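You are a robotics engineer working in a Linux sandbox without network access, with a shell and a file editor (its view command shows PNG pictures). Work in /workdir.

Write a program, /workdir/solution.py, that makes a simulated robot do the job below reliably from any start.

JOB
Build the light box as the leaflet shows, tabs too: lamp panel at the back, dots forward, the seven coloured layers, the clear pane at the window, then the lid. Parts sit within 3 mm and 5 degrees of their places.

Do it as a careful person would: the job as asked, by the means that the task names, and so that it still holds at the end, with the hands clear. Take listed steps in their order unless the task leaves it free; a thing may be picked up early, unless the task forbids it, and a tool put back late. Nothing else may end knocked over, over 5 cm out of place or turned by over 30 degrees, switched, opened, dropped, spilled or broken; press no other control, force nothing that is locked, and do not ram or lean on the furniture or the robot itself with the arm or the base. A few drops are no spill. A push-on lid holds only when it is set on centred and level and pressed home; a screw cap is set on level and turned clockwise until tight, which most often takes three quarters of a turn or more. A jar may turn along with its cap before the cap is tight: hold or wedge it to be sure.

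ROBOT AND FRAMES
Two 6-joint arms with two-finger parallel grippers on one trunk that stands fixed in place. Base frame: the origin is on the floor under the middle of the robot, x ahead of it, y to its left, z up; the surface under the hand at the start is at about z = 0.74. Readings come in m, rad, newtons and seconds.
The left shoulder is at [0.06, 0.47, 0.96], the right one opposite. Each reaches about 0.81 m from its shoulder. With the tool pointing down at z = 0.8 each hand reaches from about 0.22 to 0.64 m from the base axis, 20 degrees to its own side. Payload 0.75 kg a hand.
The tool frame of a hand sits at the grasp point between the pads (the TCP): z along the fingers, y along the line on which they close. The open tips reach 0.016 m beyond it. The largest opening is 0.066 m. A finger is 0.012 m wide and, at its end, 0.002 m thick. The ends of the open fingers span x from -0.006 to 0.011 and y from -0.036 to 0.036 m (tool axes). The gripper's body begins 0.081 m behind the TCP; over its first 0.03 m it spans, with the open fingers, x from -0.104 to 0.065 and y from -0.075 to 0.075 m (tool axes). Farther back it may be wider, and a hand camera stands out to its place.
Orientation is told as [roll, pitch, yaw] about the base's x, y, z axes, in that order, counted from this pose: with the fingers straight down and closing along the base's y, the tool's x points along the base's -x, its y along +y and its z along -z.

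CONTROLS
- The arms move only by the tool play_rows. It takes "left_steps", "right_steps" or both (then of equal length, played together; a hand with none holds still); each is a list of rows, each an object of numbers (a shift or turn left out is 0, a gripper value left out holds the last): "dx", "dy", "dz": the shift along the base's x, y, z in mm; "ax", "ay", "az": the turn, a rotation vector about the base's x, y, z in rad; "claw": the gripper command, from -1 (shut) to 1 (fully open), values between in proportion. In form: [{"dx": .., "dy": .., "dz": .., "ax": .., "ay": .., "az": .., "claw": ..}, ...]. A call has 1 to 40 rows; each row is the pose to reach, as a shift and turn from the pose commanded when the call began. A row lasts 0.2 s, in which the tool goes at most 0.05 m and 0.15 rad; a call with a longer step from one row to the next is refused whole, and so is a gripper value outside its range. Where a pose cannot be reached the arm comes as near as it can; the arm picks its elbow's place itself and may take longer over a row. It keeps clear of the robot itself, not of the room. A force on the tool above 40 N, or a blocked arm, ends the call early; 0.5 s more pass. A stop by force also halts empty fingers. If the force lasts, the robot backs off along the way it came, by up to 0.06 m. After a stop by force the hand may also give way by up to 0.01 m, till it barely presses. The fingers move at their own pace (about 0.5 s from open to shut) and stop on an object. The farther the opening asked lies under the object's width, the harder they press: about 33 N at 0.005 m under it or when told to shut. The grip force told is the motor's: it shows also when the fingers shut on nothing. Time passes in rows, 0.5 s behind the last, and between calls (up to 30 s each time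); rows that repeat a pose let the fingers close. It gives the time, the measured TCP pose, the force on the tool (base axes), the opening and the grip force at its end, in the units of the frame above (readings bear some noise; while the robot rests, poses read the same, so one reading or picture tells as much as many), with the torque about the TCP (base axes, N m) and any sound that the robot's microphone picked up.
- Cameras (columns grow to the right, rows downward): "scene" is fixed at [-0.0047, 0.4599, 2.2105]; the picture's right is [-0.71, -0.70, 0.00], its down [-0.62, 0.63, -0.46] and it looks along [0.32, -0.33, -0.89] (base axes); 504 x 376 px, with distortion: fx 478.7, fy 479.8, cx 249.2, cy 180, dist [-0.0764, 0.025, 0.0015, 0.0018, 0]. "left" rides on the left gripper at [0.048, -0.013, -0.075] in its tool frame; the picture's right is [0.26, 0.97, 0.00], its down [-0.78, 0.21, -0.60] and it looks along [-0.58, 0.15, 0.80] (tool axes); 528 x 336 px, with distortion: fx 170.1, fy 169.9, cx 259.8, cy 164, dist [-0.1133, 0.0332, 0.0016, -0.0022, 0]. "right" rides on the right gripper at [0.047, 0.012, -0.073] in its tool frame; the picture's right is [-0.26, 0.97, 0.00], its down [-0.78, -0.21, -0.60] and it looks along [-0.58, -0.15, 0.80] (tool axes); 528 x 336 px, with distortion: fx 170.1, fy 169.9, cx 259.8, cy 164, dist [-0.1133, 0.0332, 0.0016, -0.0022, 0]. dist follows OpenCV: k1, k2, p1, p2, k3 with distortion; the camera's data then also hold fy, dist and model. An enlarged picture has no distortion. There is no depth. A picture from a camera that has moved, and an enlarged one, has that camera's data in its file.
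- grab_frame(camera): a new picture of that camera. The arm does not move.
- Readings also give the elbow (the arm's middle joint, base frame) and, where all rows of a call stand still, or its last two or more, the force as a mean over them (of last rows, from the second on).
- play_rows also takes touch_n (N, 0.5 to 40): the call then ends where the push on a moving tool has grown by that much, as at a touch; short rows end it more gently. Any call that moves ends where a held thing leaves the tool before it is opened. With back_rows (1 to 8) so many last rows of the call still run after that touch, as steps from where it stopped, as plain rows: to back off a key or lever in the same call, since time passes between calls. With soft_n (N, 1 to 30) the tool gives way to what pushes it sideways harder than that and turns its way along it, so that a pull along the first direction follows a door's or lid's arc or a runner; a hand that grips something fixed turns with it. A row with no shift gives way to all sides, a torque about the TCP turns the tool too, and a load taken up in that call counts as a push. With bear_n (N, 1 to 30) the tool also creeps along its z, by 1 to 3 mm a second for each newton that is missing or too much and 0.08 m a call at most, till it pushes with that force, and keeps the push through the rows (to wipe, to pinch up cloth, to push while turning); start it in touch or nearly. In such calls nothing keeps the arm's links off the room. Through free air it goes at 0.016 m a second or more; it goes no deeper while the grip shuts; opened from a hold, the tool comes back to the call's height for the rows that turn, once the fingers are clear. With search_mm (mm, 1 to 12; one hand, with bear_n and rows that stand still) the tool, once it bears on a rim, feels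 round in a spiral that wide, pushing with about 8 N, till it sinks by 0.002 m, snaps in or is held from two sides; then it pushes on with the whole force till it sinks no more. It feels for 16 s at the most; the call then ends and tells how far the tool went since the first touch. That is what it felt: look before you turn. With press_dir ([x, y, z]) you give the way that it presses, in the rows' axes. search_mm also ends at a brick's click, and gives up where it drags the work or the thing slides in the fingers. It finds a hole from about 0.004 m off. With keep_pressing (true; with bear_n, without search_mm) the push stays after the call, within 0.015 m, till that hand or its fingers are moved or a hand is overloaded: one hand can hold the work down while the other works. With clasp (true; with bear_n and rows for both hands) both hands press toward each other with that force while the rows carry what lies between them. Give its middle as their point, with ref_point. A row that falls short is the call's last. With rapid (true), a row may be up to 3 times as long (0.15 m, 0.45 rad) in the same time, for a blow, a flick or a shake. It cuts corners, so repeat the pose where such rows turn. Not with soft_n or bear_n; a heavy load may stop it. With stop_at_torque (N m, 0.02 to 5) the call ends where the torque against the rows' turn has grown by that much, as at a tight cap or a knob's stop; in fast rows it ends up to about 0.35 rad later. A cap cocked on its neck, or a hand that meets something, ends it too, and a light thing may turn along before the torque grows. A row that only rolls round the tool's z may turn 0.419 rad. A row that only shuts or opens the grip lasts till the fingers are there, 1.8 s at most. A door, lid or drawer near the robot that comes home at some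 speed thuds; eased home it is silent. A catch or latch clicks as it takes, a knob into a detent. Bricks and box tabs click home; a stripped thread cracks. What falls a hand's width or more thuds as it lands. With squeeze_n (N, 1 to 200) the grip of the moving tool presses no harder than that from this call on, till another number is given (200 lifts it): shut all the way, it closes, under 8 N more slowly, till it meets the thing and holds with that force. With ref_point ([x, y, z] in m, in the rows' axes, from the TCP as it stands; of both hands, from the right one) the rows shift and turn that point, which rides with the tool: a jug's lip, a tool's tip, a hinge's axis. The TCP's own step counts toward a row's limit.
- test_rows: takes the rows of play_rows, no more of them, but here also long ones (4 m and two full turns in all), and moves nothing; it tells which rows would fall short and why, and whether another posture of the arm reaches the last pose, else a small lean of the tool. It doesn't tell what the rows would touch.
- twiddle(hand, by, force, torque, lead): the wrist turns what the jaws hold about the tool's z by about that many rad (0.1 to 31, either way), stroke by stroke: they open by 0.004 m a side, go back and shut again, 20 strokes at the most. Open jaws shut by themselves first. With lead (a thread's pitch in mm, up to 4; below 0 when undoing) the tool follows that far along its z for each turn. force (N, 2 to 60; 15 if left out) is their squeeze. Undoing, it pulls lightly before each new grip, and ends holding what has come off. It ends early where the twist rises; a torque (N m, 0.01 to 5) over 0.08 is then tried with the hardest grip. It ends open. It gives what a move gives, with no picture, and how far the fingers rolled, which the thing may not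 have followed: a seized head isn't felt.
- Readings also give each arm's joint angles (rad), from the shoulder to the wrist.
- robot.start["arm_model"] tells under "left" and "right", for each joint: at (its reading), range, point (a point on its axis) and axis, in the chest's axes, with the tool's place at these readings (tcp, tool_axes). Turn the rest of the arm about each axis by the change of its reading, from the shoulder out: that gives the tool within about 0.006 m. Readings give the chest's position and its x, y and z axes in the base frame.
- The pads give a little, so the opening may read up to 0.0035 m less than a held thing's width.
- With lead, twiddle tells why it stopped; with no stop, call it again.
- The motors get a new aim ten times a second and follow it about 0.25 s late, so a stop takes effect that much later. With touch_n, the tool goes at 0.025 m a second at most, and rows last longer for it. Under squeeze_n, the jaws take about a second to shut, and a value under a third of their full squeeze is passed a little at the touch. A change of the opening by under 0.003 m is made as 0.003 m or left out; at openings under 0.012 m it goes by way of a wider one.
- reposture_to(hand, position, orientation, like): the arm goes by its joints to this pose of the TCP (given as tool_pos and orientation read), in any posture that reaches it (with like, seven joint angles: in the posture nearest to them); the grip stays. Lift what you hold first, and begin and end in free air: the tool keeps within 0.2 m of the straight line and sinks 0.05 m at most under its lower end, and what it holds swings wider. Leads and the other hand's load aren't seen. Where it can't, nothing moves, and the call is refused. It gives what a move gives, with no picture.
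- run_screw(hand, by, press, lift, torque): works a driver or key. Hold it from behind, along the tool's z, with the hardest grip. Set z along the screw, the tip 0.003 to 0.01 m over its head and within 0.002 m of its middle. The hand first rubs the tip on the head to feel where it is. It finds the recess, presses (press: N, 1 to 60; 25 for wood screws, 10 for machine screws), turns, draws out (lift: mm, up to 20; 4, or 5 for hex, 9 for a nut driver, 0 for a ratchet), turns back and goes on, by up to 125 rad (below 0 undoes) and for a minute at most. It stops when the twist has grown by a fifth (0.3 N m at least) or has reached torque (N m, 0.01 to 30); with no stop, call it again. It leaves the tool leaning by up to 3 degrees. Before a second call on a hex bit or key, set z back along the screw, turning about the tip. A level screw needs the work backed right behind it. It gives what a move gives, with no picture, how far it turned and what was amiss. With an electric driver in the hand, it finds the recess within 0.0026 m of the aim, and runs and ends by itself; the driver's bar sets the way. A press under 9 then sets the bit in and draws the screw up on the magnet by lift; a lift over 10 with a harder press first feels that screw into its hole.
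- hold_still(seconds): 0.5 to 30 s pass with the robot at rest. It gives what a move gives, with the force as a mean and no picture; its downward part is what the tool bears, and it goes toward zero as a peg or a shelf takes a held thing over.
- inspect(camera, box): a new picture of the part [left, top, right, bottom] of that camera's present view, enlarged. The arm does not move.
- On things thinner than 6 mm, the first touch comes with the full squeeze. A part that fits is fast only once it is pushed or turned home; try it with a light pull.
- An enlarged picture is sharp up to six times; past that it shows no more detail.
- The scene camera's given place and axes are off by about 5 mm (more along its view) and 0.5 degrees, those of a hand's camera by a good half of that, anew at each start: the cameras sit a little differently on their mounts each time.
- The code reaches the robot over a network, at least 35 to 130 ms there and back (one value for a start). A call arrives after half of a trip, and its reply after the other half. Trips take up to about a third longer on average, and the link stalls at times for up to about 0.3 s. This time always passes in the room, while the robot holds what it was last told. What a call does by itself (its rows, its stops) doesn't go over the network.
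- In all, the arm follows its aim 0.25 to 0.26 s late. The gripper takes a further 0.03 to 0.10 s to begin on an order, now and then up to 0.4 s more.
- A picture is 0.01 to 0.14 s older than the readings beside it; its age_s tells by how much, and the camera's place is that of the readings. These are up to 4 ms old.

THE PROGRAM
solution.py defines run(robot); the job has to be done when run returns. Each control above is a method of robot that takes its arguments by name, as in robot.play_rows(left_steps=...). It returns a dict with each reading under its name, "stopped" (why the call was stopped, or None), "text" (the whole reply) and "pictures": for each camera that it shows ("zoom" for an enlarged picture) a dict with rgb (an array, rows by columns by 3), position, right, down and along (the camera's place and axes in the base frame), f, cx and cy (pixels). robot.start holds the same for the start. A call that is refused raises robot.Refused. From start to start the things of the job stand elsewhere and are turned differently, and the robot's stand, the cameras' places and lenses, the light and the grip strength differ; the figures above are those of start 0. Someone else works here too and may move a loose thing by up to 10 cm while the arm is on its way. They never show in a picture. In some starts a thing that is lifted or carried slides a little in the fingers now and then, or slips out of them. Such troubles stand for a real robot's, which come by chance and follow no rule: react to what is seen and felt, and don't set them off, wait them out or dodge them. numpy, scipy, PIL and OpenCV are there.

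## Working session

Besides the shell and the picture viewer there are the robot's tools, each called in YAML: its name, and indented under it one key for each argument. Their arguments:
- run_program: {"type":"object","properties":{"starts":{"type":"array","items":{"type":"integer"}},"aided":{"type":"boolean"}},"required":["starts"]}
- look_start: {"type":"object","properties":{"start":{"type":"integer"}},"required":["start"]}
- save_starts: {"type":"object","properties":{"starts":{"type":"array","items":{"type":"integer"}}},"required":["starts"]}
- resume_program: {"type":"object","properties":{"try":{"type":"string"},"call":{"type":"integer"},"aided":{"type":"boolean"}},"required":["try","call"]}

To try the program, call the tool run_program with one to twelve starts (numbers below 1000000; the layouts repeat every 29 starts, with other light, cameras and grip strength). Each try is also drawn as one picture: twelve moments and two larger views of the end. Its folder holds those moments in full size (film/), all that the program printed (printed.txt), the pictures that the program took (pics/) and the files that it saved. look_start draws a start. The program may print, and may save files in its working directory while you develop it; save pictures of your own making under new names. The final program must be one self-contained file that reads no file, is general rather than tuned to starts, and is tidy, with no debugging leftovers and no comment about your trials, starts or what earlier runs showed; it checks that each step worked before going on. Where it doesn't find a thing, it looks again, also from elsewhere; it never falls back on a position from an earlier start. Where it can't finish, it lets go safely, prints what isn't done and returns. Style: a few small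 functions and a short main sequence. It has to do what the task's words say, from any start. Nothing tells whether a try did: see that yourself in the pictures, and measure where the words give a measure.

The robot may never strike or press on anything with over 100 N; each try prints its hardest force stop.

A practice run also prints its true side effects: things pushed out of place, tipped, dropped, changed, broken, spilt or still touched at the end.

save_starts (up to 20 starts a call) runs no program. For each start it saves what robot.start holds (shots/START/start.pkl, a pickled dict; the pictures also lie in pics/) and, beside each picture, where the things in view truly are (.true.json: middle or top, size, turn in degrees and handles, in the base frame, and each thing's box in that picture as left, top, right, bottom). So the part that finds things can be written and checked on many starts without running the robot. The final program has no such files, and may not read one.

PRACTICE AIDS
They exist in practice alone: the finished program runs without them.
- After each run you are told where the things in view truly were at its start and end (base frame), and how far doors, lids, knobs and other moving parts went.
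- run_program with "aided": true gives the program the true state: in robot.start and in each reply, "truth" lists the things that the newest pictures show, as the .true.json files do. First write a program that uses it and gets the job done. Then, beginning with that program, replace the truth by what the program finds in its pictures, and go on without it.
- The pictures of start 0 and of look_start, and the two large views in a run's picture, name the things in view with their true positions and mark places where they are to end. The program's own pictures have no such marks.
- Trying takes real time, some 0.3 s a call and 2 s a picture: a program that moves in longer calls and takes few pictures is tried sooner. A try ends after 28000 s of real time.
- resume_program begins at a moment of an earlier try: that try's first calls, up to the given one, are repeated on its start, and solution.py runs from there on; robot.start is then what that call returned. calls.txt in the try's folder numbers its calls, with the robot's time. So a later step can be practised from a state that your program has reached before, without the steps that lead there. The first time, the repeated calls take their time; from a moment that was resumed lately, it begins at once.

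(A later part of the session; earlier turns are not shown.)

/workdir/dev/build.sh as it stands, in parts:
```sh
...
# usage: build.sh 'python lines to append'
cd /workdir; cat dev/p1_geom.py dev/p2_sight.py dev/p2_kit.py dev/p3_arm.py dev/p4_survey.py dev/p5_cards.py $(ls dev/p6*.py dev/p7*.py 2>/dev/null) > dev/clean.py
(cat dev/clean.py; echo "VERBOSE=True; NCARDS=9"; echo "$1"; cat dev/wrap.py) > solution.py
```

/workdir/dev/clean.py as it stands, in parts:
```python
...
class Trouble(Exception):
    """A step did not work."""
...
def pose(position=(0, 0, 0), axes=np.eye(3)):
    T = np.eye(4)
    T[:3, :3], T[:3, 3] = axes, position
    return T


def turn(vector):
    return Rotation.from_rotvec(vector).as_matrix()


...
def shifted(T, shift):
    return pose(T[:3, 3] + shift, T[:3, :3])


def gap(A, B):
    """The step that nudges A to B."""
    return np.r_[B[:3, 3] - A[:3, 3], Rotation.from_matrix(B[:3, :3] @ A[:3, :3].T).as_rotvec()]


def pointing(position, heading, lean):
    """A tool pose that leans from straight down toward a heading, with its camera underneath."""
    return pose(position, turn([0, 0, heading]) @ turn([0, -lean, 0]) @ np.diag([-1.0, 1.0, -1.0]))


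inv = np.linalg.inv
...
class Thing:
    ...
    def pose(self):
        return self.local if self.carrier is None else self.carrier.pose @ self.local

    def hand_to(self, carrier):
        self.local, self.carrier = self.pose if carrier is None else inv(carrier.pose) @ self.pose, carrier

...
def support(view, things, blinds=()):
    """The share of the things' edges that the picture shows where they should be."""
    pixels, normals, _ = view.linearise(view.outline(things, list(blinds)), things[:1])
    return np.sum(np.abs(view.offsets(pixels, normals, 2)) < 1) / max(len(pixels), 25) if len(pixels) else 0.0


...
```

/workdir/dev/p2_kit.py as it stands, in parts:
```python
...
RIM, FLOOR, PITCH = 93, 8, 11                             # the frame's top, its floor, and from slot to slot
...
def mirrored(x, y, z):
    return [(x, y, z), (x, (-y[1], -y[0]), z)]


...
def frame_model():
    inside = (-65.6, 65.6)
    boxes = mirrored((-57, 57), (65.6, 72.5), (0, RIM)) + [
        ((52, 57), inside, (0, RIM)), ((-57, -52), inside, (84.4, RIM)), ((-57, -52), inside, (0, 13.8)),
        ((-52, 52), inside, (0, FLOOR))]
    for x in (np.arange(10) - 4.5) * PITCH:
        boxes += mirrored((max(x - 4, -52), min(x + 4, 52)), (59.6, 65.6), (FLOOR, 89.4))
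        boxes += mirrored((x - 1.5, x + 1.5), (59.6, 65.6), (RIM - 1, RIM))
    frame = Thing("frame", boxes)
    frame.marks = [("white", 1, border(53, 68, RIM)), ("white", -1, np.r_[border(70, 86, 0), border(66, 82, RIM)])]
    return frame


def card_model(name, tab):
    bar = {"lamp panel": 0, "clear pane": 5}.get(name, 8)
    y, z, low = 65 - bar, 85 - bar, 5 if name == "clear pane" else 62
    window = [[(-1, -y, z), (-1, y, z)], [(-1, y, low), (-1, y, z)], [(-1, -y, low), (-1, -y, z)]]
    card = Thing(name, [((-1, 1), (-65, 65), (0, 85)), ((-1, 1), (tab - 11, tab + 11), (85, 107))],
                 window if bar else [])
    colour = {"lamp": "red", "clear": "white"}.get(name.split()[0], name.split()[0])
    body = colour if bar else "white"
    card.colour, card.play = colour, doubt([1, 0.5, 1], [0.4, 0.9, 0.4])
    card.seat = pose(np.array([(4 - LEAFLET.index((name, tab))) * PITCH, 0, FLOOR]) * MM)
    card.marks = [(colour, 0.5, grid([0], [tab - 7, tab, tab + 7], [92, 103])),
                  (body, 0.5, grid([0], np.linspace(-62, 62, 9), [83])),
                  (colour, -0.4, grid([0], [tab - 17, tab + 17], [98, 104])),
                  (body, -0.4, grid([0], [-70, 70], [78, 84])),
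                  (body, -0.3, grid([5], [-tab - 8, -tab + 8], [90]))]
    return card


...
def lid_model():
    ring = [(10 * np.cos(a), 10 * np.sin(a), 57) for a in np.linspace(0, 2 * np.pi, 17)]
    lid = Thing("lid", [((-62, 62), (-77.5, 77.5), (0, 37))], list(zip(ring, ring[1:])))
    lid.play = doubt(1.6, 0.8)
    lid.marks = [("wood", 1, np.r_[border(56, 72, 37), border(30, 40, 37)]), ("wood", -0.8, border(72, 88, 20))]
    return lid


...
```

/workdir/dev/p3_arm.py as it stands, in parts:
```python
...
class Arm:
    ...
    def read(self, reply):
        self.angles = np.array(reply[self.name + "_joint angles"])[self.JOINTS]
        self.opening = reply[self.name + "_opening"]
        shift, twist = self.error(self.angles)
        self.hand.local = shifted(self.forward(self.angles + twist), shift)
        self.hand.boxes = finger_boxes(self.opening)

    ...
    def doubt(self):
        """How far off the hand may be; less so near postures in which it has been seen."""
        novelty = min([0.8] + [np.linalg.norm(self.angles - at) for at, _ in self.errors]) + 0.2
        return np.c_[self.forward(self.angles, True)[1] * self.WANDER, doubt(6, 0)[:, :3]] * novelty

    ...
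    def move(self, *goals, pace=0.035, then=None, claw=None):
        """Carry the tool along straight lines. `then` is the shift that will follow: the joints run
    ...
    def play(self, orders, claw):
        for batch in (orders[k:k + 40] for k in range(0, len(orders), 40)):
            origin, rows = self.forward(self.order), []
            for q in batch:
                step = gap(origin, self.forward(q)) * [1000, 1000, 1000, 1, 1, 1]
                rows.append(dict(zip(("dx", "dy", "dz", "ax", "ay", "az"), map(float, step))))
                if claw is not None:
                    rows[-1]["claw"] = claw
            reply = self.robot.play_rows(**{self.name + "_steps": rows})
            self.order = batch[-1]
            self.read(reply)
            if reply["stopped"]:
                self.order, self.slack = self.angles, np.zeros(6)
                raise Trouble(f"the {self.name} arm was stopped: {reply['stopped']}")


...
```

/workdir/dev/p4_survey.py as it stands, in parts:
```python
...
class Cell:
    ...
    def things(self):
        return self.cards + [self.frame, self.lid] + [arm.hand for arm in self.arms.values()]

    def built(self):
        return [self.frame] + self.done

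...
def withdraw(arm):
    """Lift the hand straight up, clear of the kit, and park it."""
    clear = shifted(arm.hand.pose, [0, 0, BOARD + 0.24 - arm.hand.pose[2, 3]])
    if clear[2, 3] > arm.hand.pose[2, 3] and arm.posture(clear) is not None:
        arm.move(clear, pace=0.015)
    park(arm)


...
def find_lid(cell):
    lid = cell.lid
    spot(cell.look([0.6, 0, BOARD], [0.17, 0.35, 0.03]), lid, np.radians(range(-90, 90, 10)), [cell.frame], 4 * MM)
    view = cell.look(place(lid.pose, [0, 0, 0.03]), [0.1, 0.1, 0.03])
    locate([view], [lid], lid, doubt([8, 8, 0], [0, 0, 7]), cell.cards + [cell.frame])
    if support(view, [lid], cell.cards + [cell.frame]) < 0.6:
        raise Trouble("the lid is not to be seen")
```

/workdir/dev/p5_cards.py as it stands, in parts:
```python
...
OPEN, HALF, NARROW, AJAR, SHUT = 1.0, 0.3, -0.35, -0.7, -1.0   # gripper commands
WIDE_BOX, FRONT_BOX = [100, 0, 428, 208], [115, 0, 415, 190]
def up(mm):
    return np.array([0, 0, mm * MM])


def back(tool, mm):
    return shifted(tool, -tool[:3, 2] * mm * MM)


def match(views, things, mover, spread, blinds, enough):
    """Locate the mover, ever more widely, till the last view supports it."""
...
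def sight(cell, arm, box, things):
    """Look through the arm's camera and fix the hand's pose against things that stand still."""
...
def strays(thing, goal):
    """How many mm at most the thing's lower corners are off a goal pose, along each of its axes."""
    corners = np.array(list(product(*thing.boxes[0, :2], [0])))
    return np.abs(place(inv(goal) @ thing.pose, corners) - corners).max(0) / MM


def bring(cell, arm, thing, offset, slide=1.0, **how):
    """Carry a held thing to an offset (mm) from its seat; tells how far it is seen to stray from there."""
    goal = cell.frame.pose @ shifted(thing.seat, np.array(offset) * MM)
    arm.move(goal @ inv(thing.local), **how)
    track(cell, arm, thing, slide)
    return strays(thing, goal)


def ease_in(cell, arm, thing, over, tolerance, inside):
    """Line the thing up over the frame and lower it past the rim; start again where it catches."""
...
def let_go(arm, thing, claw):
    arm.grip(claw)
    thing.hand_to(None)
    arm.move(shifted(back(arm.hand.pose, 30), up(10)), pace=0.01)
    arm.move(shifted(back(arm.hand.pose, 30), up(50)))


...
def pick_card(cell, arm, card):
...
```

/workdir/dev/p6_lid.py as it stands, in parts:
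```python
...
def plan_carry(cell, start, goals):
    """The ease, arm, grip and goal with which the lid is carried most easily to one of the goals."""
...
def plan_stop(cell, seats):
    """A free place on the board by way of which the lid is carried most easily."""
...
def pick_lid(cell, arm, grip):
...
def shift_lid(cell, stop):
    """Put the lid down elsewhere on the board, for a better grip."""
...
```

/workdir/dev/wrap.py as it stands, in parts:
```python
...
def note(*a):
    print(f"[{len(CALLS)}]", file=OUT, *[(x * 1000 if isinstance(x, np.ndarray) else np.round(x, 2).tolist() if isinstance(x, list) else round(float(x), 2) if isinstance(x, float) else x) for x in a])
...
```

```bash
cd /workdir/dev && cat p4_survey.py p5_cards.py
```

```text
# ---------------------------------------------------------------- finding the kit

HUES = {"red": (1.25, -0.35), "pink": (0.70, 0.21), "orange": (0.73, -1.15), "yellow": (0.29, -1.65),
        "green": (-0.68, -0.99), "teal": (-1.07, -0.13), "blue": (-0.37, 0.51), "purple": (0.37, 0.65),
        "white": (0.07, -0.12), "wood": (0.38, -0.52)}    # log(red / green), log(blue / green)


def likeness(view, colour):
    """How well each pixel matches a colour, from 0 to 1."""
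    logs = np.log(view.rgb + 2)
    hue = np.array(HUES[colour])
    width = np.array([0.12, 0.14]) + 0.25 * np.abs(hue)
    like = np.exp(-0.5 * (((logs[..., [0, 2]] - logs[..., 1:2] - hue) / width) ** 2).sum(2))
    if colour in ("white", "wood"):
        like *= np.clip((view.rgb.max(2) - 85) / 25, 0, 1)
    return np.float32(like)


def spot(view, thing, headings, known=(), step=2 * MM, fits=lambda places: True):
    """Stand the thing where the colours, away from known things, best match its marks; tells how well they do."""
    corner, cells = np.array([0.33, -0.55, BOARD]), (int(0.47 / step), int(1.1 / step))
    allowed = fits(np.dstack(np.meshgrid(*map(range, cells))) * step + corner[:2])
    lens = np.array([[view.f, 0, view.centre[0]], [0, view.f, view.centre[1]], [0, 0, 1]]) @ inv(view.camera.pose)[:3]
    likes = {colour: likeness(view, colour) for colour, _, _ in thing.marks}
    for like, other in product(likes.values(), known):
        cv2.fillConvexPoly(like, cv2.convexHull(np.int32(view.project(place(other.pose, other.points * 1.03)))), 0)
    best = (-np.inf, None)
    for heading in headings:
        axes, score = turn([0, 0, heading]), np.where(allowed, 0, -9)
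        for colour, weight, points in thing.marks:
            for point in points @ axes.T + corner:
                grid = lens @ np.array([[step, 0, 0, 0], [0, step, 0, 0], [*point, 1]]).T
                score = score + weight / len(points) * cv2.warpPerspective(
                    likes[colour], grid, cells, flags=cv2.INTER_LINEAR | cv2.WARP_INVERSE_MAP)
        j, i = np.unravel_index(score.argmax(), score.shape)
        if score[j, i] > best[0]:
            best = (score[j, i], pose(corner + [i * step, j * step, 0], axes))
    thing.local = best[1]
    return best[0]


class Cell:
    """The robot and what it knows of the kit."""

    def __init__(self, robot):
        self.robot, self.lens = robot, robot.start["pictures"]["scene"]
        self.arms = {side: Arm(robot, name) for name, side in SIDE.items()}
        self.camera = Thing("scene camera", local=camera_pose(self.lens))
        self.frame, self.lid = frame_model(), lid_model()
        self.cards = [card_model(*entry) for entry in LEAFLET]
        self.racks, self.done = {}, []

    def things(self):
        return self.cards + [self.frame, self.lid] + [arm.hand for arm in self.arms.values()]

    def built(self):
        return [self.frame] + self.done

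    def look(self, middle, reach):
        """A view from the scene camera of the space within reach of a middle."""
        lens = self.lens
        seen = place(inv(self.camera.pose), middle + np.array(list(product((-1, 1), repeat=3))) * reach)
        rays = seen[:, :2] / seen[:, 2:]
        pixels = rays * (1 + lens["dist"][0] * (rays ** 2).sum(1, keepdims=True)) * lens["f"] + [lens["cx"], lens["cy"]]
        box = np.r_[pixels.min(0).clip(0), np.minimum(pixels.max(0), lens["rgb"].shape[1::-1])]
        return View(self.robot.inspect(camera="scene", box=[int(b) for b in box])["pictures"]["zoom"], self.camera)


def park(arm, attempt=0):
    arm.move(pointing([0.24 - 0.03 * attempt, arm.side * (0.48 + 0.05 * attempt), 1.0], arm.side * 0.5, 0.3))


def withdraw(arm):
    """Lift the hand straight up, clear of the kit, and park it."""
    clear = shifted(arm.hand.pose, [0, 0, BOARD + 0.24 - arm.hand.pose[2, 3]])
    if clear[2, 3] > arm.hand.pose[2, 3] and arm.posture(clear) is not None:
        arm.move(clear, pace=0.015)
    park(arm)


def calibrate(arm):
    """Find where the camera sits on the hand, from its view of the fingertips."""
    for attempt in range(3):
        park(arm, attempt)
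        view, given = arm.look([150, 80, 390, 230]), arm.camera.local
        tips = fingertip_model(arm.opening)
        tips.carrier = arm.hand
        locate([view], [tips], arm.camera, doubt(3.5, 0.01))
        if support(view, [tips]) > 0.6:
            return
        arm.camera.local = given


def find_frame(cell):
    frame, blinds = cell.frame, cell.done
    spot(cell.look([0.55, 0, BOARD], [0.17, 0.3, 0.03]), frame, np.radians(range(-40, 41, 8)), step=4 * MM)
    view = cell.look(place(frame.pose, [0, 0, 0.05]), [0.08, 0.09, 0.05])
    locate([view], [frame], frame, doubt([6, 6, 0], [0, 0, 5]), blinds)
    for _ in range(0 if cell.racks else 2):
        refine([view], [frame], {frame: doubt([15, 15, 0], [0, 0, 3]), cell.camera: doubt([5, 5, 9], 0.5)},
               priors={cell.camera: camera_pose(cell.lens)})
    note("frame", frame.pose[:3, 3], gap(np.eye(4), frame.pose)[5:], support(view, [frame], blinds))
    if support(view, [frame], blinds) < 0.5:
        raise Trouble("the frame is not to be seen")


def in_row(places, cards):
    """Whether a card could stand at these places, in a row with some of those cards."""
    dx, dy = np.abs(places[..., None, :] - [card.pose[:2, 3] for card in cards]).transpose(3, 0, 1, 2)
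    return ((dy < 0.012) & (dx < 0.09)).any(2) & ~((dy < 0.06) & (dx < 0.02)).any(2)


def find_cards(cell, cards):
    middle, found = cell.frame.pose[:3, 3], []
    views = [cell.look([0.54, middle[1] + side * 0.22, BOARD + 0.07], [0.14, 0.12, 0.04]) for side in cell.arms]
    for card in sorted(cards, key=lambda card: card.colour == "white"):
        def fits(places):
            return card.colour != "white" or in_row(places, found)

        score, card.local = max(((spot(view, card, [0], [cell.frame], fits=fits), card.local) for view in views),
                                key=lambda match: match[0])
        if score < 0.25:
            raise Trouble(f"the {card.name} is not to be seen")
        found.append(card)
    for card in cards:
        locate(views, [card], card, about([0, 0, 0.085]) @ doubt([3, 3, 0.3], [0.2, 1, 1]), cards)
        card.side = 1 if card.pose[1, 3] > middle[1] else -1
    for side in {card.side for card in cards}:
        cell.racks[side] = rack = rack_model([card for card in cards if card.side == side])
        locate(views, [rack], rack, doubt([2, 1, 0.1], [0, 0, 0.5]), cards)


def find_card(cell, card):
    middle, others = cell.frame.pose[:3, 3], [thing for thing in cell.things() if thing is not card]
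    view = cell.look([0.54, middle[1] + card.side * 0.22, BOARD + 0.07], [0.14, 0.16, 0.04])
    score = spot(view, card, [0], [cell.frame])
    locate([view], [card], card, about([0, 0, 0.085]) @ doubt([3, 3, 0.3], [0.2, 1, 1]), others)
    note("refound", card.pose[:3, 3], score, support(view, [card], others))
    if score < 0.4:
        raise Trouble(f"the {card.name} is not to be seen")


def find_lid(cell):
    lid = cell.lid
    spot(cell.look([0.6, 0, BOARD], [0.17, 0.35, 0.03]), lid, np.radians(range(-90, 90, 10)), [cell.frame], 4 * MM)
    view = cell.look(place(lid.pose, [0, 0, 0.03]), [0.1, 0.1, 0.03])
    locate([view], [lid], lid, doubt([8, 8, 0], [0, 0, 7]), cell.cards + [cell.frame])
    if support(view, [lid], cell.cards + [cell.frame]) < 0.6:
        raise Trouble("the lid is not to be seen")


# ---------------------------------------------------------------- handling

LEAN = 0.87                                               # of the fingers from straight down, rad
OPEN, HALF, NARROW, AJAR, SHUT = 1.0, 0.3, -0.35, -0.7, -1.0   # gripper commands
WIDE_BOX, FRONT_BOX = [100, 0, 428, 208], [115, 0, 415, 190]


def up(mm):
    return np.array([0, 0, mm * MM])


def back(tool, mm):
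    return shifted(tool, -tool[:3, 2] * mm * MM)


def match(views, things, mover, spread, blinds, enough):
    """Locate the mover, ever more widely, till the last view supports it."""
    guess = mover.local
    for widen in (1, 2.5, 6):
        locate(views, things, mover, spread * widen, blinds)
        if support(views[-1], things, blinds) > enough:
            return True
        note("  poor", mover.name, widen, gap(guess, mover.local), support(views[-1], things, blinds))
        mover.local = guess
    return False


def sight(cell, arm, box, things):
    """Look through the arm's camera and fix the hand's pose against things that stand still."""
    view = arm.look(box)
    if not match([view], things, arm.hand, arm.doubt(), [thing for thing in cell.things() if thing not in things], 0.55):
        raise Trouble(f"the {arm.name} camera does not show the {things[0].name} where it should be")
    arm.learn()
    return view


def take(arm, thing, width):
    """Shut the fingers on a thing of that width in mm."""
    arm.grip(SHUT)
    if not max(width - 3.5, 0.3) < arm.opening / MM < width + 2:
        arm.grip(NARROW if width < 10 else HALF)
        raise Trouble(f"the fingers missed the {thing.name}")
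    thing.hand_to(arm.hand)


def track(cell, arm, thing, slide):
    """Measure where a held thing is over the frame, by the other hand's camera and, for a card, the hand's own."""
    other, still = cell.arms[-arm.side], cell.built()
    eyes = {other: FRONT_BOX} if thing is cell.lid else {arm: WIDE_BOX, other: FRONT_BOX}
    views, hands = [sight(cell, eye, box, still) for eye, box in eyes.items()], [arm.hand, other.hand]
    spread = about(-thing.local[:3, 3]) @ thing.play * slide
    if not match(views, [thing], thing, spread, still + hands, 0.6):
        raise Trouble(f"the {thing.name} is not where the hand should hold it")
    refine(views, still + [thing], {thing: spread, **{eye.hand: eye.doubt() / 3 for eye in eyes}}, hands)
    note("held", thing.name[:5], gap(thing.seat, inv(cell.frame.pose) @ thing.pose), gap(inv(corner_grip(arm.side)), thing.local) if thing is not cell.lid else "", [support(v, [thing], still + hands) for v in views], [support(v, still, [thing] + hands) for v in views])


def strays(thing, goal):
    """How many mm at most the thing's lower corners are off a goal pose, along each of its axes."""
    corners = np.array(list(product(*thing.boxes[0, :2], [0])))
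    return np.abs(place(inv(goal) @ thing.pose, corners) - corners).max(0) / MM


def bring(cell, arm, thing, offset, slide=1.0, **how):
    """Carry a held thing to an offset (mm) from its seat; tells how far it is seen to stray from there."""
    goal = cell.frame.pose @ shifted(thing.seat, np.array(offset) * MM)
    arm.move(goal @ inv(thing.local), **how)
    track(cell, arm, thing, slide)
    return strays(thing, goal)


def ease_in(cell, arm, thing, over, tolerance, inside):
    """Line the thing up over the frame and lower it past the rim; start again where it catches."""
    for attempt in range(14):
        if all(bring(cell, arm, thing, over, then=up(-10), pace=0.008) < np.array(tolerance) + 0.05 * attempt):
            if all(bring(cell, arm, thing, inside, 2, pace=0.004) < [3.5, 3.5, 5]):
                return
            note("CAUGHT")
    raise Trouble(f"the {thing.name} does not go in")


def let_go(arm, thing, claw):
    arm.grip(claw)
    thing.hand_to(None)
    arm.move(shifted(back(arm.hand.pose, 30), up(10)), pace=0.01)
    arm.move(shifted(back(arm.hand.pose, 30), up(50)))


def check_seat(cell, watcher, thing, spread):
    """Make sure that a thing that was let go sits in its place."""
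    thing.carrier, thing.local = cell.frame, thing.seat
    view = sight(cell, watcher, FRONT_BOX, cell.built())
    seen = match([view], [thing], thing, spread, [other for other in cell.things() if other is not thing], 0.55)
    note("seated", seen, gap(thing.seat, thing.local), strays(thing, cell.frame.pose @ thing.seat) / 1000)
    if not seen or any(strays(thing, cell.frame.pose @ thing.seat) > 3):
        thing.hand_to(None)
        raise Trouble(f"the {thing.name} does not sit in its place")
    thing.local = thing.seat
    cell.done.append(thing)


# ---------------------------------------------------------------- cards

def corner_grip(side):
    """The tool's pose, in a card's frame, with the fingertips on the top corner of that side."""
    return pointing([0, side * 65 * MM, 87 * MM], -side * np.pi / 2, LEAN)


def check_rack(cell, arm, card):
    """Fix the hand's pose against the rack, and measure how the cards lean in it."""
    row = [other for other in cell.cards if other.side == card.side and other not in cell.done]
    things = row + [cell.racks[card.side], cell.frame]
    view, lean = sight(cell, arm, WIDE_BOX, things), doubt([1.2, 0.5, 0.1], [0.1, 1.5, 0.4])
    for other in row:
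        locate([view], [other], other, lean, things + [arm.hand])
    refine([view], things, {arm.hand: arm.doubt(), **{other: lean for other in row}}, [arm.hand])
    arm.learn()
    note("rack", gap(card.pose @ corner_grip(arm.side), arm.hand.pose), support(view, things, [arm.hand]), support(view, [card], things + [arm.hand]))
    if support(view, [card], things + [arm.hand]) < 0.4:
        raise Trouble(f"the {card.name} is not where it stood")


def pick_card(cell, arm, card):
    def grip():
        return pose(place(card.pose, up(80)) - up(80), card.pose[:3, :3]) @ corner_grip(arm.side)

    above = shifted(back(grip(), 30), [-0.03, 0, 0.07])
    arm.move(shifted(above, up(40)), above, claw=HALF)
    check_rack(cell, arm, card)
    arm.move(back(grip(), 28), pace=0.015, claw=NARROW)
    check_rack(cell, arm, card)
    arm.move(grip(), pace=0.008)
    check_rack(cell, arm, card)
    take(arm, card, 2)
    card.local[1, 3] = 0
    arm.move(shifted(arm.hand.pose, up(30)), pace=0.008)
    arm.move(shifted(arm.hand.pose, up(115)))


def fit_card(cell, card):
    arm, other = cell.arms[card.side], cell.arms[-card.side]
    if card.carrier is not arm.hand:
        pick_card(cell, arm, card)
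    other.move(cell.frame.pose @ pointing([-0.15, other.side * 0.03, 0.22], -other.side * 0.1, 0.85), claw=OPEN)
    bring(cell, arm, card, [0, 0, 132], 3)
    arm.move(cell.frame.pose @ shifted(card.seat, up(110)) @ inv(card.local), pace=0.01)
    ease_in(cell, arm, card, [0, arm.side * 1.1, 93], [2.0, 1.1, 4], [0, arm.side * 0.6, 75])
    if any(bring(cell, arm, card, [0, 0, 20], 1.5, pace=0.006) > [4, 4, 8]):
        raise Trouble(f"the {card.name} sticks in its slot")
    let_go(arm, card, AJAR)
    check_seat(cell, other, card, doubt([0.5, 0.5, 4], [0.5, 0.3, 0.2]))
```

```bash
cd /workdir/dev && cat p6_lid.py p7_main.py wrap.py
```

```text
# ---------------------------------------------------------------- lid

KNOB_GRIPS = np.array([pose(axes=turn([0, 0, heading])) @ pointing([-3 * MM, 0, 58 * MM], 0, lean)
                       for heading in np.radians(range(0, 360, 5)) for lean in (0.6, 0.69, 0.78, 0.87)])


def plan_carry(cell, start, goals):
    """The ease, arm, grip and goal with which the lid is carried most easily to one of the goals."""
    plans = []
    for arm, goal in product(cell.arms.values(), goals):
        tools = np.array([start, goal])[:, None] @ KNOB_GRIPS
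        ease = arm.ease(np.array([tools, pose(up(50)) @ tools @ pose(up(-30))])).min((0, 1))
        plans.append((ease.max(), arm, KNOB_GRIPS[ease.argmax()], goal))
    return max(plans, key=lambda plan: plan[0])


def plan_stop(cell, seats):
    """A free place on the board by way of which the lid is carried most easily."""
    taken = np.concatenate([place(thing.pose, thing.points) for thing in [cell.frame, *cell.racks.values()]])
    places = place(cell.frame.pose, grid([150, 170], range(-240, 241, 30), [0]))
    stops = [pose(at, turn([0, 0, heading])) for at in places for heading in np.radians(range(0, 360, 15))
             if np.linalg.norm(taken[:, :2] - at[:2], axis=1).min() > 0.11]
    return max(stops, key=lambda stop: min(plan_carry(cell, stop, goals)[0] for goals in ([cell.lid.pose], seats)))


def pick_lid(cell, arm, grip):
    lid = cell.lid
    above = shifted(back(lid.pose @ grip, 40), up(50))
    arm.move(shifted(back(above, 20), up(70)), above, claw=HALF)
    sight(cell, arm, WIDE_BOX, [lid])
    arm.move(back(lid.pose @ grip, 25), pace=0.015)
    sight(cell, arm, WIDE_BOX, [lid])
    arm.move(lid.pose @ grip, pace=0.008)
    sight(cell, arm, WIDE_BOX, [lid])
    note("knob", gap(lid.pose @ grip, arm.hand.pose))
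    take(arm, lid, 20)
    arm.move(shifted(back(arm.hand.pose, 10), up(40)), pace=0.012)


def shift_lid(cell, stop):
    """Put the lid down elsewhere on the board, for a better grip."""
    _, arm, grip, _ = plan_carry(cell, cell.lid.pose, [stop])
    pick_lid(cell, arm, grip)
    for height, pace in ((60, 0.02), (-4, 0.008)):
        arm.move(shifted(stop, up(height)) @ inv(cell.lid.local), pace=pace)
    let_go(arm, cell.lid, HALF)
    park(arm)


def fit_lid(cell, lid):
    for arm in cell.arms.values():
        withdraw(arm)
    if lid.carrier is None:
        seats = [cell.frame.pose @ pose(up(RIM - 8), turn([0, 0, heading])) for heading in (0, np.pi)]
        find_lid(cell)
        if plan_carry(cell, lid.pose, seats)[0] < 0.4:
            shift_lid(cell, plan_stop(cell, seats))
            find_lid(cell)
        ease, arm, grip, seat = plan_carry(cell, lid.pose, seats)
        note("ease", ease)
        lid.side, lid.seat = arm.side, inv(cell.frame.pose) @ seat
        pick_lid(cell, arm, grip)
        arm.move(shifted(back(arm.hand.pose, 30), up(115)))
    arm, other = cell.arms[lid.side], cell.arms[-lid.side]
    other.move(cell.frame.pose @ pointing([-0.08, other.side * 0.165, 0.21], -other.side * 1.1, 0.85), claw=OPEN)
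    bring(cell, arm, lid, [0, 0, 65], 5)
    bring(cell, arm, lid, [0, 0, 35], 1.5, pace=0.01)
    ease_in(cell, arm, lid, [0, 0, 13], [1.3, 1.3, 3.5], [0, 0, -3])
    let_go(arm, lid, HALF)
    check_seat(cell, other, lid, doubt(2, 1.5))


# ---------------------------------------------------------------- the job

def regroup(cell, part):
    """After a trouble: take the hands out of the way and see where things are now."""
    for arm in cell.arms.values():
        if part.carrier is arm.hand and arm.opening < 0.3 * MM:
            part.hand_to(None)
        withdraw(arm)
        arm.errors.clear()
    find_frame(cell)
    if part in cell.cards and part.carrier is None:
        find_card(cell, part)


def persist(cell, step, part):
    for attempt in range(4):
        try:
            if attempt:
                regroup(cell, part)
            return step(cell, part)
        except Trouble as trouble:
            note("TROUBLE", trouble)
            print(f"{part.name}: {trouble}")
    raise Trouble(f"the {part.name} is not in its place")


def run(robot):
    cell = Cell(robot)
    for arm in cell.arms.values():
        calibrate(arm)
    find_frame(cell)
    find_cards(cell, cell.cards)
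    find_lid(cell)
    for card in cell.cards[:NCARDS]:
        persist(cell, fit_card, card)
    persist(cell, fit_lid, cell.lid)
    for arm in cell.arms.values():
        withdraw(arm)


# ================= dev only
import pickle, time, traceback
np.set_printoptions(precision=1, suppress=True, linewidth=200)
CALLS = []; OUT = None
def note(*a):
    print(f"[{len(CALLS)}]", file=OUT, *[(x * 1000 if isinstance(x, np.ndarray) else np.round(x, 2).tolist() if isinstance(x, list) else round(float(x), 2) if isinstance(x, float) else x) for x in a])
class Logged:
    def __init__(s, robot):
        s.r, s.start, s.Refused = robot, robot.start, robot.Refused
    def __getattr__(s, name):
        def call(**k):
            r = getattr(s.r, name)(**k)
            q = {a: b for a, b in r.items() if a != "pictures"}
            q["pictures"] = {c: {a: b for a, b in p.items() if a != "rgb"} for c, p in (r.get("pictures") or {}).items()}
            CALLS.append((name, k, q))
            if r.get("stopped"): note("STOPPED", r["stopped"]); print(len(CALLS), "STOPPED", r["stopped"])
            return r
        return call
_run, _locate, _spot = run, locate, spot
HOOK = None
def locate(views, things, mover, spread, blinds=()):
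    before = mover.local
    _locate(views, things, mover, spread, blinds)
    if VERBOSE: note("  loc", mover.name, gap(before, mover.local), [support(v, things, blinds) for v in views])
    if HOOK: HOOK(views, things, mover, blinds)
def spot(view, thing, *a, **k):
    s = _spot(view, thing, *a, **k)
    if VERBOSE and s > 0.2: note("  spot", thing.name, float(s), thing.pose[:3, 3])
    return s
def run(robot):
    global OUT
    t0 = time.process_time()
    if type(robot).__name__ != "Replay": OUT = open("notes.txt", "w", buffering=1)
    try:
        _run(Logged(robot))
    except Exception:
        print(*[l.strip()[-110:] for l in traceback.format_exc().splitlines()[3:] if "~" not in l and "^" not in l][-7:], sep="\n")
    print("cpu", round(time.process_time() - t0), "t", max(c[2].get("t", 0) for c in CALLS), "calls", len(CALLS), "pics", sum(c[0] == "inspect" for c in CALLS))
    if type(robot).__name__ != "Replay":
        pickle.dump((robot.start, CALLS), open("log.pkl", "wb"))
```

```bash
cd /workdir && ls; ls runs 2>/dev/null | tail -30; cat dev/sumry.py dev/slides.py dev/bias.py dev/truth.py dev/pics.py dev/replay.py
```

```text
dev
pics
runs
shots
solution.py
start0
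008_start0
008_start12
008_start13
008_start18
008_start6
009_start0
010_start0
011_start0
012_start0
013_start1
014_start1
015_start0
015_start1
015_start5
016_start0
016_start3
017_start10
017_start12
017_start13
017_start2
017_start3
017_start7
018_start12
018_start2
018_start3
018_start4
018_start5
018_start6
018_start7
018_start8
"""sumry.py RUNPREFIX: per run, troubles and final true state relative to the frame"""
import sys,glob,pickle,numpy as np,re,os
for d in sorted(glob.glob(f'/workdir/runs/{sys.argv[1]}*')):
    if not os.path.exists(d+'/notes.txt'): continue
    N=open(d+'/notes.txt').read().splitlines()
    print(os.path.basename(d),'held',sum('held' in l for l in N),'seated',sum('seated True' in l for l in N),'caught',[int(l[1:l.index(']')]) for l in N if 'CAUGHT' in l],'poor',[int(l[1:l.index(']')]) for l in N if 'poor' in l][:12])
    for l in N:
        if 'TROUBLE' in l or 'refound' in l: print('    ',l[:130])
import re,glob,sys,numpy as np,pickle
for d in sorted(sum((glob.glob(f'/workdir/runs/{a}*') for a in sys.argv[1:]),[])):
    out=[]; last=None
    for l in open(d+'/notes.txt'):
        m=re.match(r'\[(\d+)\] (?:held|card) (\w+) +\[([^\]]*)\] +\[([^\]]*)\]',l)
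        if m and m[2]!=last and m[2]!='lid':
            v=np.array(m[4].split(),float); out.append(f"{m[2][:2]} {v[0]:.0f},{v[2]:.0f},{v[4]:.0f}"); last=m[2]
    print(d[14:],' '.join(out))
    st,C=pickle.load(open(d+'/log.pkl','rb')); last={}
    for i,r in enumerate([st]+[c[2] for c in C]):
        for t in r.get('truth') or []:
            n=t['name']
            if 'centre' in t and 'tilt' in t:
                c=np.array(t['centre'])
                if n in last and np.linalg.norm(c-last[n])>0.012 and abs(c[2]-last[n][2])<0.003 and c[2]<0.806: print('   moved',i,n,last[n],c)
                last[n]=c
import re,glob,sys,numpy as np,pickle
from scipy.spatial.transform import Rotation as R
np.set_printoptions(precision=2,suppress=True)
order=['lamp','pink','orang','yello','green','teal','blue','purpl','clear']
allc={}
for d in sorted(sum((glob.glob(f'/workdir/runs/{a}*') for a in sys.argv[1:]),[])):
    st,C=pickle.load(open(d+'/log.pkl','rb')); E=[]
    for l in open(d+'/notes.txt'):
        m=re.match(r'\[(\d+)\] held (\w+) +\[([^\]]*)\]',l)
        if not m: continue
        v=np.array(m[3].split(),float); T=C[int(m[1])-1][2].get('truth') or []
        f=[t for t in T if 'frame' in t['name']]; key={'lid':'box lid'}.get(m[2],m[2]); o=[t for t in T if key in t['name'] and 'flap' not in t['name']]
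        if not f or not o: continue
        rel=(np.array(o[0]['centre'])-f[0]['centre'])*1000+[0,0,46.5]
        if m[2]=='lid':
            if v[2]<20: E.append(v[:3]+[0,0,85]+R.from_rotvec(v[3:]/1000).apply([0,0,28.5])-rel)
        elif 85<v[2]<100:
            allc.setdefault(m[2] in('lamp','orang','yello','teal','purpl'),[]).append(v[:3]+[(4-order.index(m[2]))*11,0,8]+R.from_rotvec(v[3:]/1000).apply([0,0,53.5])-rel)
    if E: print(d[14:],len(E),np.mean(E,0),np.std(E,0))
for k,v in allc.items(): print('left' if k else 'right',len(v),np.mean(v,0),np.std(v,0))
import sys,glob,pickle
d=glob.glob(f'/workdir/runs/{sys.argv[1]}*')[0]
st,C=pickle.load(open(d+'/log.pkl','rb')); last={}
for i,r in enumerate([st]+[c[2] for c in C]):
    out=[]
    for t in r.get('truth') or []:
        if 'centre' not in t or 'tilt' not in t: continue
        v=(t['centre'],t['yaw'],t['tilt']); n=t['name'].split(); n=n[-1] if n[-1] in('lid','frame','pane','board') else n[1] if n[1]=='lamp' else n[0]
        if n in last and last[n]!=v and (len(sys.argv)<3 or n in sys.argv[2:]): out.append(f"{n} {[round(1000*x) for x in v[0]]} {v[1]} {v[2]}")
        last[n]=v
    if out: print(i,'; '.join(out))
"""pics.py RUN call[:x0,y0,x1,y1] ... -> /tmp/a.png"""
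import sys,glob,cv2,numpy as np,os,pickle; sys.path.insert(0,'/workdir/dev')
from sheet import sheet
d=glob.glob(f'/workdir/runs/{sys.argv[1]}*')[0]
st,C=pickle.load(open(d+'/log.pkl','rb'))
files=sorted((f for f in glob.glob(d+'/pics/*.png') if '/000_' not in f),key=lambda f:int(os.path.basename(f).split('_')[0]))
at={}
for i,c in enumerate(C):
    for p in c[2]['pictures']: at[i+1]=files.pop(0)
ims=[]
for a in sys.argv[2:]:
    n,*box=a.split(':'); im=cv2.imread(at[int(n)])
    if box: x0,y0,x1,y1=map(int,box[0].split(',')); im=im[y0:y1,x0:x1]
    ims.append(np.uint8(255*(im/255.)**.7))
n=len(ims); sheet(ims,2 if n<5 else 3,size=(760,482) if n<5 else (600,381),labels=sys.argv[2:])
"""replay.py RUN [calls to draw...]: runs /workdir/solution.py on the logged replies"""
import sys,pickle,glob,cv2,os,importlib.util,numpy as np
sys.path.insert(0,'/workdir/dev')
from dbg import ov; from sheet import sheet
class End(BaseException): pass
def load(path):
    sp=importlib.util.spec_from_file_location('S',path); S=importlib.util.module_from_spec(sp); sp.loader.exec_module(S); return S
class Replay:
    replay=True
    class Refused(Exception): pass
    def __init__(s,d,last=1e9):
        s.d=d; s.start,s.calls=pickle.load(open(d+'/log.pkl','rb')); s.i=0; s.last=last
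        s.files=sorted((f for f in glob.glob(d+'/pics/*.png') if '/000_' not in f),key=lambda f:int(os.path.basename(f).split('_')[0]))
    def __getattr__(s,name):
        def call(**k):
            if s.i>=min(len(s.calls),s.last): raise End
            n,kk,r=s.calls[s.i]; s.i+=1
            if n!=name: print('diverged at',s.i,n,name); raise End
            r=dict(r); r['pictures']={c:dict(p,rgb=cv2.imread(s.files.pop(0))[:,:,::-1]) for c,p in r['pictures'].items()}
            return r
        return call
if __name__=='__main__':
    d=glob.glob(f'/workdir/runs/{sys.argv[1]}*')[0]; want=[int(a) for a in sys.argv[2:]]
    S=load(d+'/solution.py' if os.environ.get('OLD') else '/workdir/solution.py'); ims={}; R=Replay(d,max(want) if want else 1e9)
    if want and not os.environ.get('V'): S.note=lambda *a:None; S.VERBOSE=False
    def hook(views,things,mover,blinds):
        for j,v in enumerate(views):
            if not hasattr(v,'n'): v.n=len(S.CALLS)-(len(views)-1-j)
            if v.n in want:
                v.all=getattr(v,'all',[])+[t for t in things if t not in getattr(v,'all',[])]
                ims[v.n]=ov(v,v.all,blinds)
    S.HOOK=hook
    try: S.run(R)
    except End: pass
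    if ims: sheet(list(ims.values()),2 if len(ims)<5 else 3,size=(800,508) if len(ims)<5 else (640,406),labels=list(ims))
```

```bash
cd /workdir/dev && cp -r /workdir/dev /tmp/dev_bak_0905 && python - <<'EOF'
import re
def sub(f,a,b,n=1):
    s=open(f).read(); assert a in s,(f,a); open(f,'w').write(s.replace(a,b,n))
sub('p2_kit.py','''mirrored((-57, 57), (65.6, 72.5), (0, RIM)) + [
        ((52, 57), inside, (0, RIM)), ((-57, -52), inside, (84.4, RIM)), ((-57, -52), inside, (0, 13.8)),''','''mirrored((-57.3, 57.3), (65.6, 72.8), (0, RIM)) + [
        ((52, 57.3), inside, (0, RIM)), ((-57.3, -52), inside, (84.4, RIM)), ((-57.3, -52), inside, (0, 13.8)),''')
sub('p3_arm.py','''            reply = self.robot.play_rows(**{self.name + "_steps": rows})
''','''            try:
                reply = self.robot.play_rows(**{self.name + "_steps": rows})
            except self.robot.Refused as refusal:
                raise Trouble(f"the {self.name} arm refused to move: {refusal}") from None
''')
sub('p2_kit.py','''    card.seat = pose(''','''    card.settling = doubt([0.5, 0.5, 4], [0.5, 0.3, 0.2])
    card.lookout = lambda side: pointing([-0.15, side * 0.03, 0.22], -side * 0.1, 0.85)
    card.seat = pose(''')
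sub('p2_kit.py','''    lid.play = doubt(1.6, 0.8)
''','''    lid.play, lid.settling = doubt(1.6, 0.8), doubt(2, 1.5)
    lid.lookout = lambda side: pointing([-0.08, side * 0.165, 0.21], -side * 1.1, 0.85)
''')
s=open('p5_cards.py').read()
a=s.index('def let_go'); b=s.index('# ---------------------------------------------------------------- cards')
s=s[:a]+'''def let_go(arm, thing, claw, carrier=None):
    arm.grip(claw)
    thing.hand_to(carrier)
    arm.move(shifted(back(arm.hand.pose, 30), up(10)), pace=0.01)
    arm.move(shifted(back(arm.hand.pose, 30), up(50)))


def watch(cell, side, thing):
    """Bring a hand's camera to where it sees the thing's seat."""
    cell.arms[side].move(cell.frame.pose @ thing.lookout(side), claw=OPEN)


def sits(cell, side, thing):
    """Whether that hand's camera shows the thing in its seat."""
    thing.local = thing.seat
    view = sight(cell, cell.arms[side], FRONT_BOX, cell.built())
    seen = match([view], [thing], thing, thing.settling, [other for other in cell.things() if other is not thing], 0.55)
    note("seated", seen, gap(thing.seat, thing.local), strays(thing, cell.frame.pose @ thing.seat) / 1000)
    return seen and all(strays(thing, cell.frame.pose @ thing.seat) < [3, 3, 4])


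def check_seat(cell, thing):
    """Make sure that a thing that was let go sits in its place; in doubt, look with the other hand."""
    watch(cell, -thing.side, thing)
    if not sits(cell, -thing.side, thing):
        withdraw(cell.arms[-thing.side])
        watch(cell, thing.side, thing)
        if not sits(cell, thing.side, thing):
            thing.hand_to(None)
            raise Trouble(f"the {thing.name} does not sit in its place")
        withdraw(cell.arms[thing.side])
    thing.local = thing.seat
    cell.done.append(thing)


'''+s[b:]
a=s.index('def fit_card')
s=s[:a]+'''def insert_card(cell, arm, card):
    watch(cell, -arm.side, card)
    bring(cell, arm, card, [0, 0, 132], 3)
    arm.move(cell.frame.pose @ shifted(card.seat, up(110)) @ inv(card.local), pace=0.01)
    ease_in(cell, arm, card, [0, arm.side * 1.1, 93], [2.0, 1.1, 4], [0, arm.side * 0.6, 75])
    arm.move(cell.frame.pose @ shifted(card.seat, up(20)) @ inv(card.local), pace=0.006)
    let_go(arm, card, AJAR, cell.frame)


def fit_card(cell, card):
    arm = cell.arms[card.side]
    if card.carrier is None:
        pick_card(cell, arm, card)
    if card.carrier is arm.hand:
        insert_card(cell, arm, card)
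    check_seat(cell, card)
'''
s=s.replace('''    thing.hand_to(arm.hand)
''','''    thing.home = thing.pose
    thing.hand_to(arm.hand)
''')
open('p5_cards.py','w').write(s)
s=open('p6_lid.py').read()
a=s.index('def fit_lid')
s=s[:a]+'''def fetch_lid(cell, lid):
    seats = [cell.frame.pose @ pose(up(RIM - 8), turn([0, 0, heading])) for heading in (0, np.pi)]
    find_lid(cell)
    if plan_carry(cell, lid.pose, seats)[0] < 0.4:
        shift_lid(cell, plan_stop(cell, seats))
        find_lid(cell)
    ease, arm, grip, seat = plan_carry(cell, lid.pose, seats)
    note("ease", ease)
    lid.side, lid.seat = arm.side, inv(cell.frame.pose) @ seat
    pick_lid(cell, arm, grip)
    arm.move(shifted(back(arm.hand.pose, 30), up(115)))


def put_lid_on(cell, arm, lid):
    watch(cell, -arm.side, lid)
    bring(cell, arm, lid, [0, 0, 65], 5)
    bring(cell, arm, lid, [0, 0, 35], 1.5, pace=0.01)
    ease_in(cell, arm, lid, [0, 0, 13], [1.3, 1.3, 3.5], [0, 0, -3])
    let_go(arm, lid, HALF, cell.frame)


def fit_lid(cell, lid):
    for arm in cell.arms.values():
        withdraw(arm)
    if lid.carrier is None:
        fetch_lid(cell, lid)
    if lid.carrier is not cell.frame:
        put_lid_on(cell, cell.arms[lid.side], lid)
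    check_seat(cell, lid)
'''
open('p6_lid.py','w').write(s)
sub('p7_main.py','''            part.hand_to(None)
''','''            inside = hasattr(part, "seat") and all(strays(part, cell.frame.pose @ part.seat)[:2] < 10)
            part.hand_to(cell.frame if inside else None)
''')
sub('p4_survey.py','''    if score < 0.4:
''','''    if score < 0.4 or support(view, [card], others) < 0.4:
''')
EOF
./build.sh 'VERBOSE=False; NCARDS=9'; cd /workdir; python -c "import solution"
```

```text
(no output)
```

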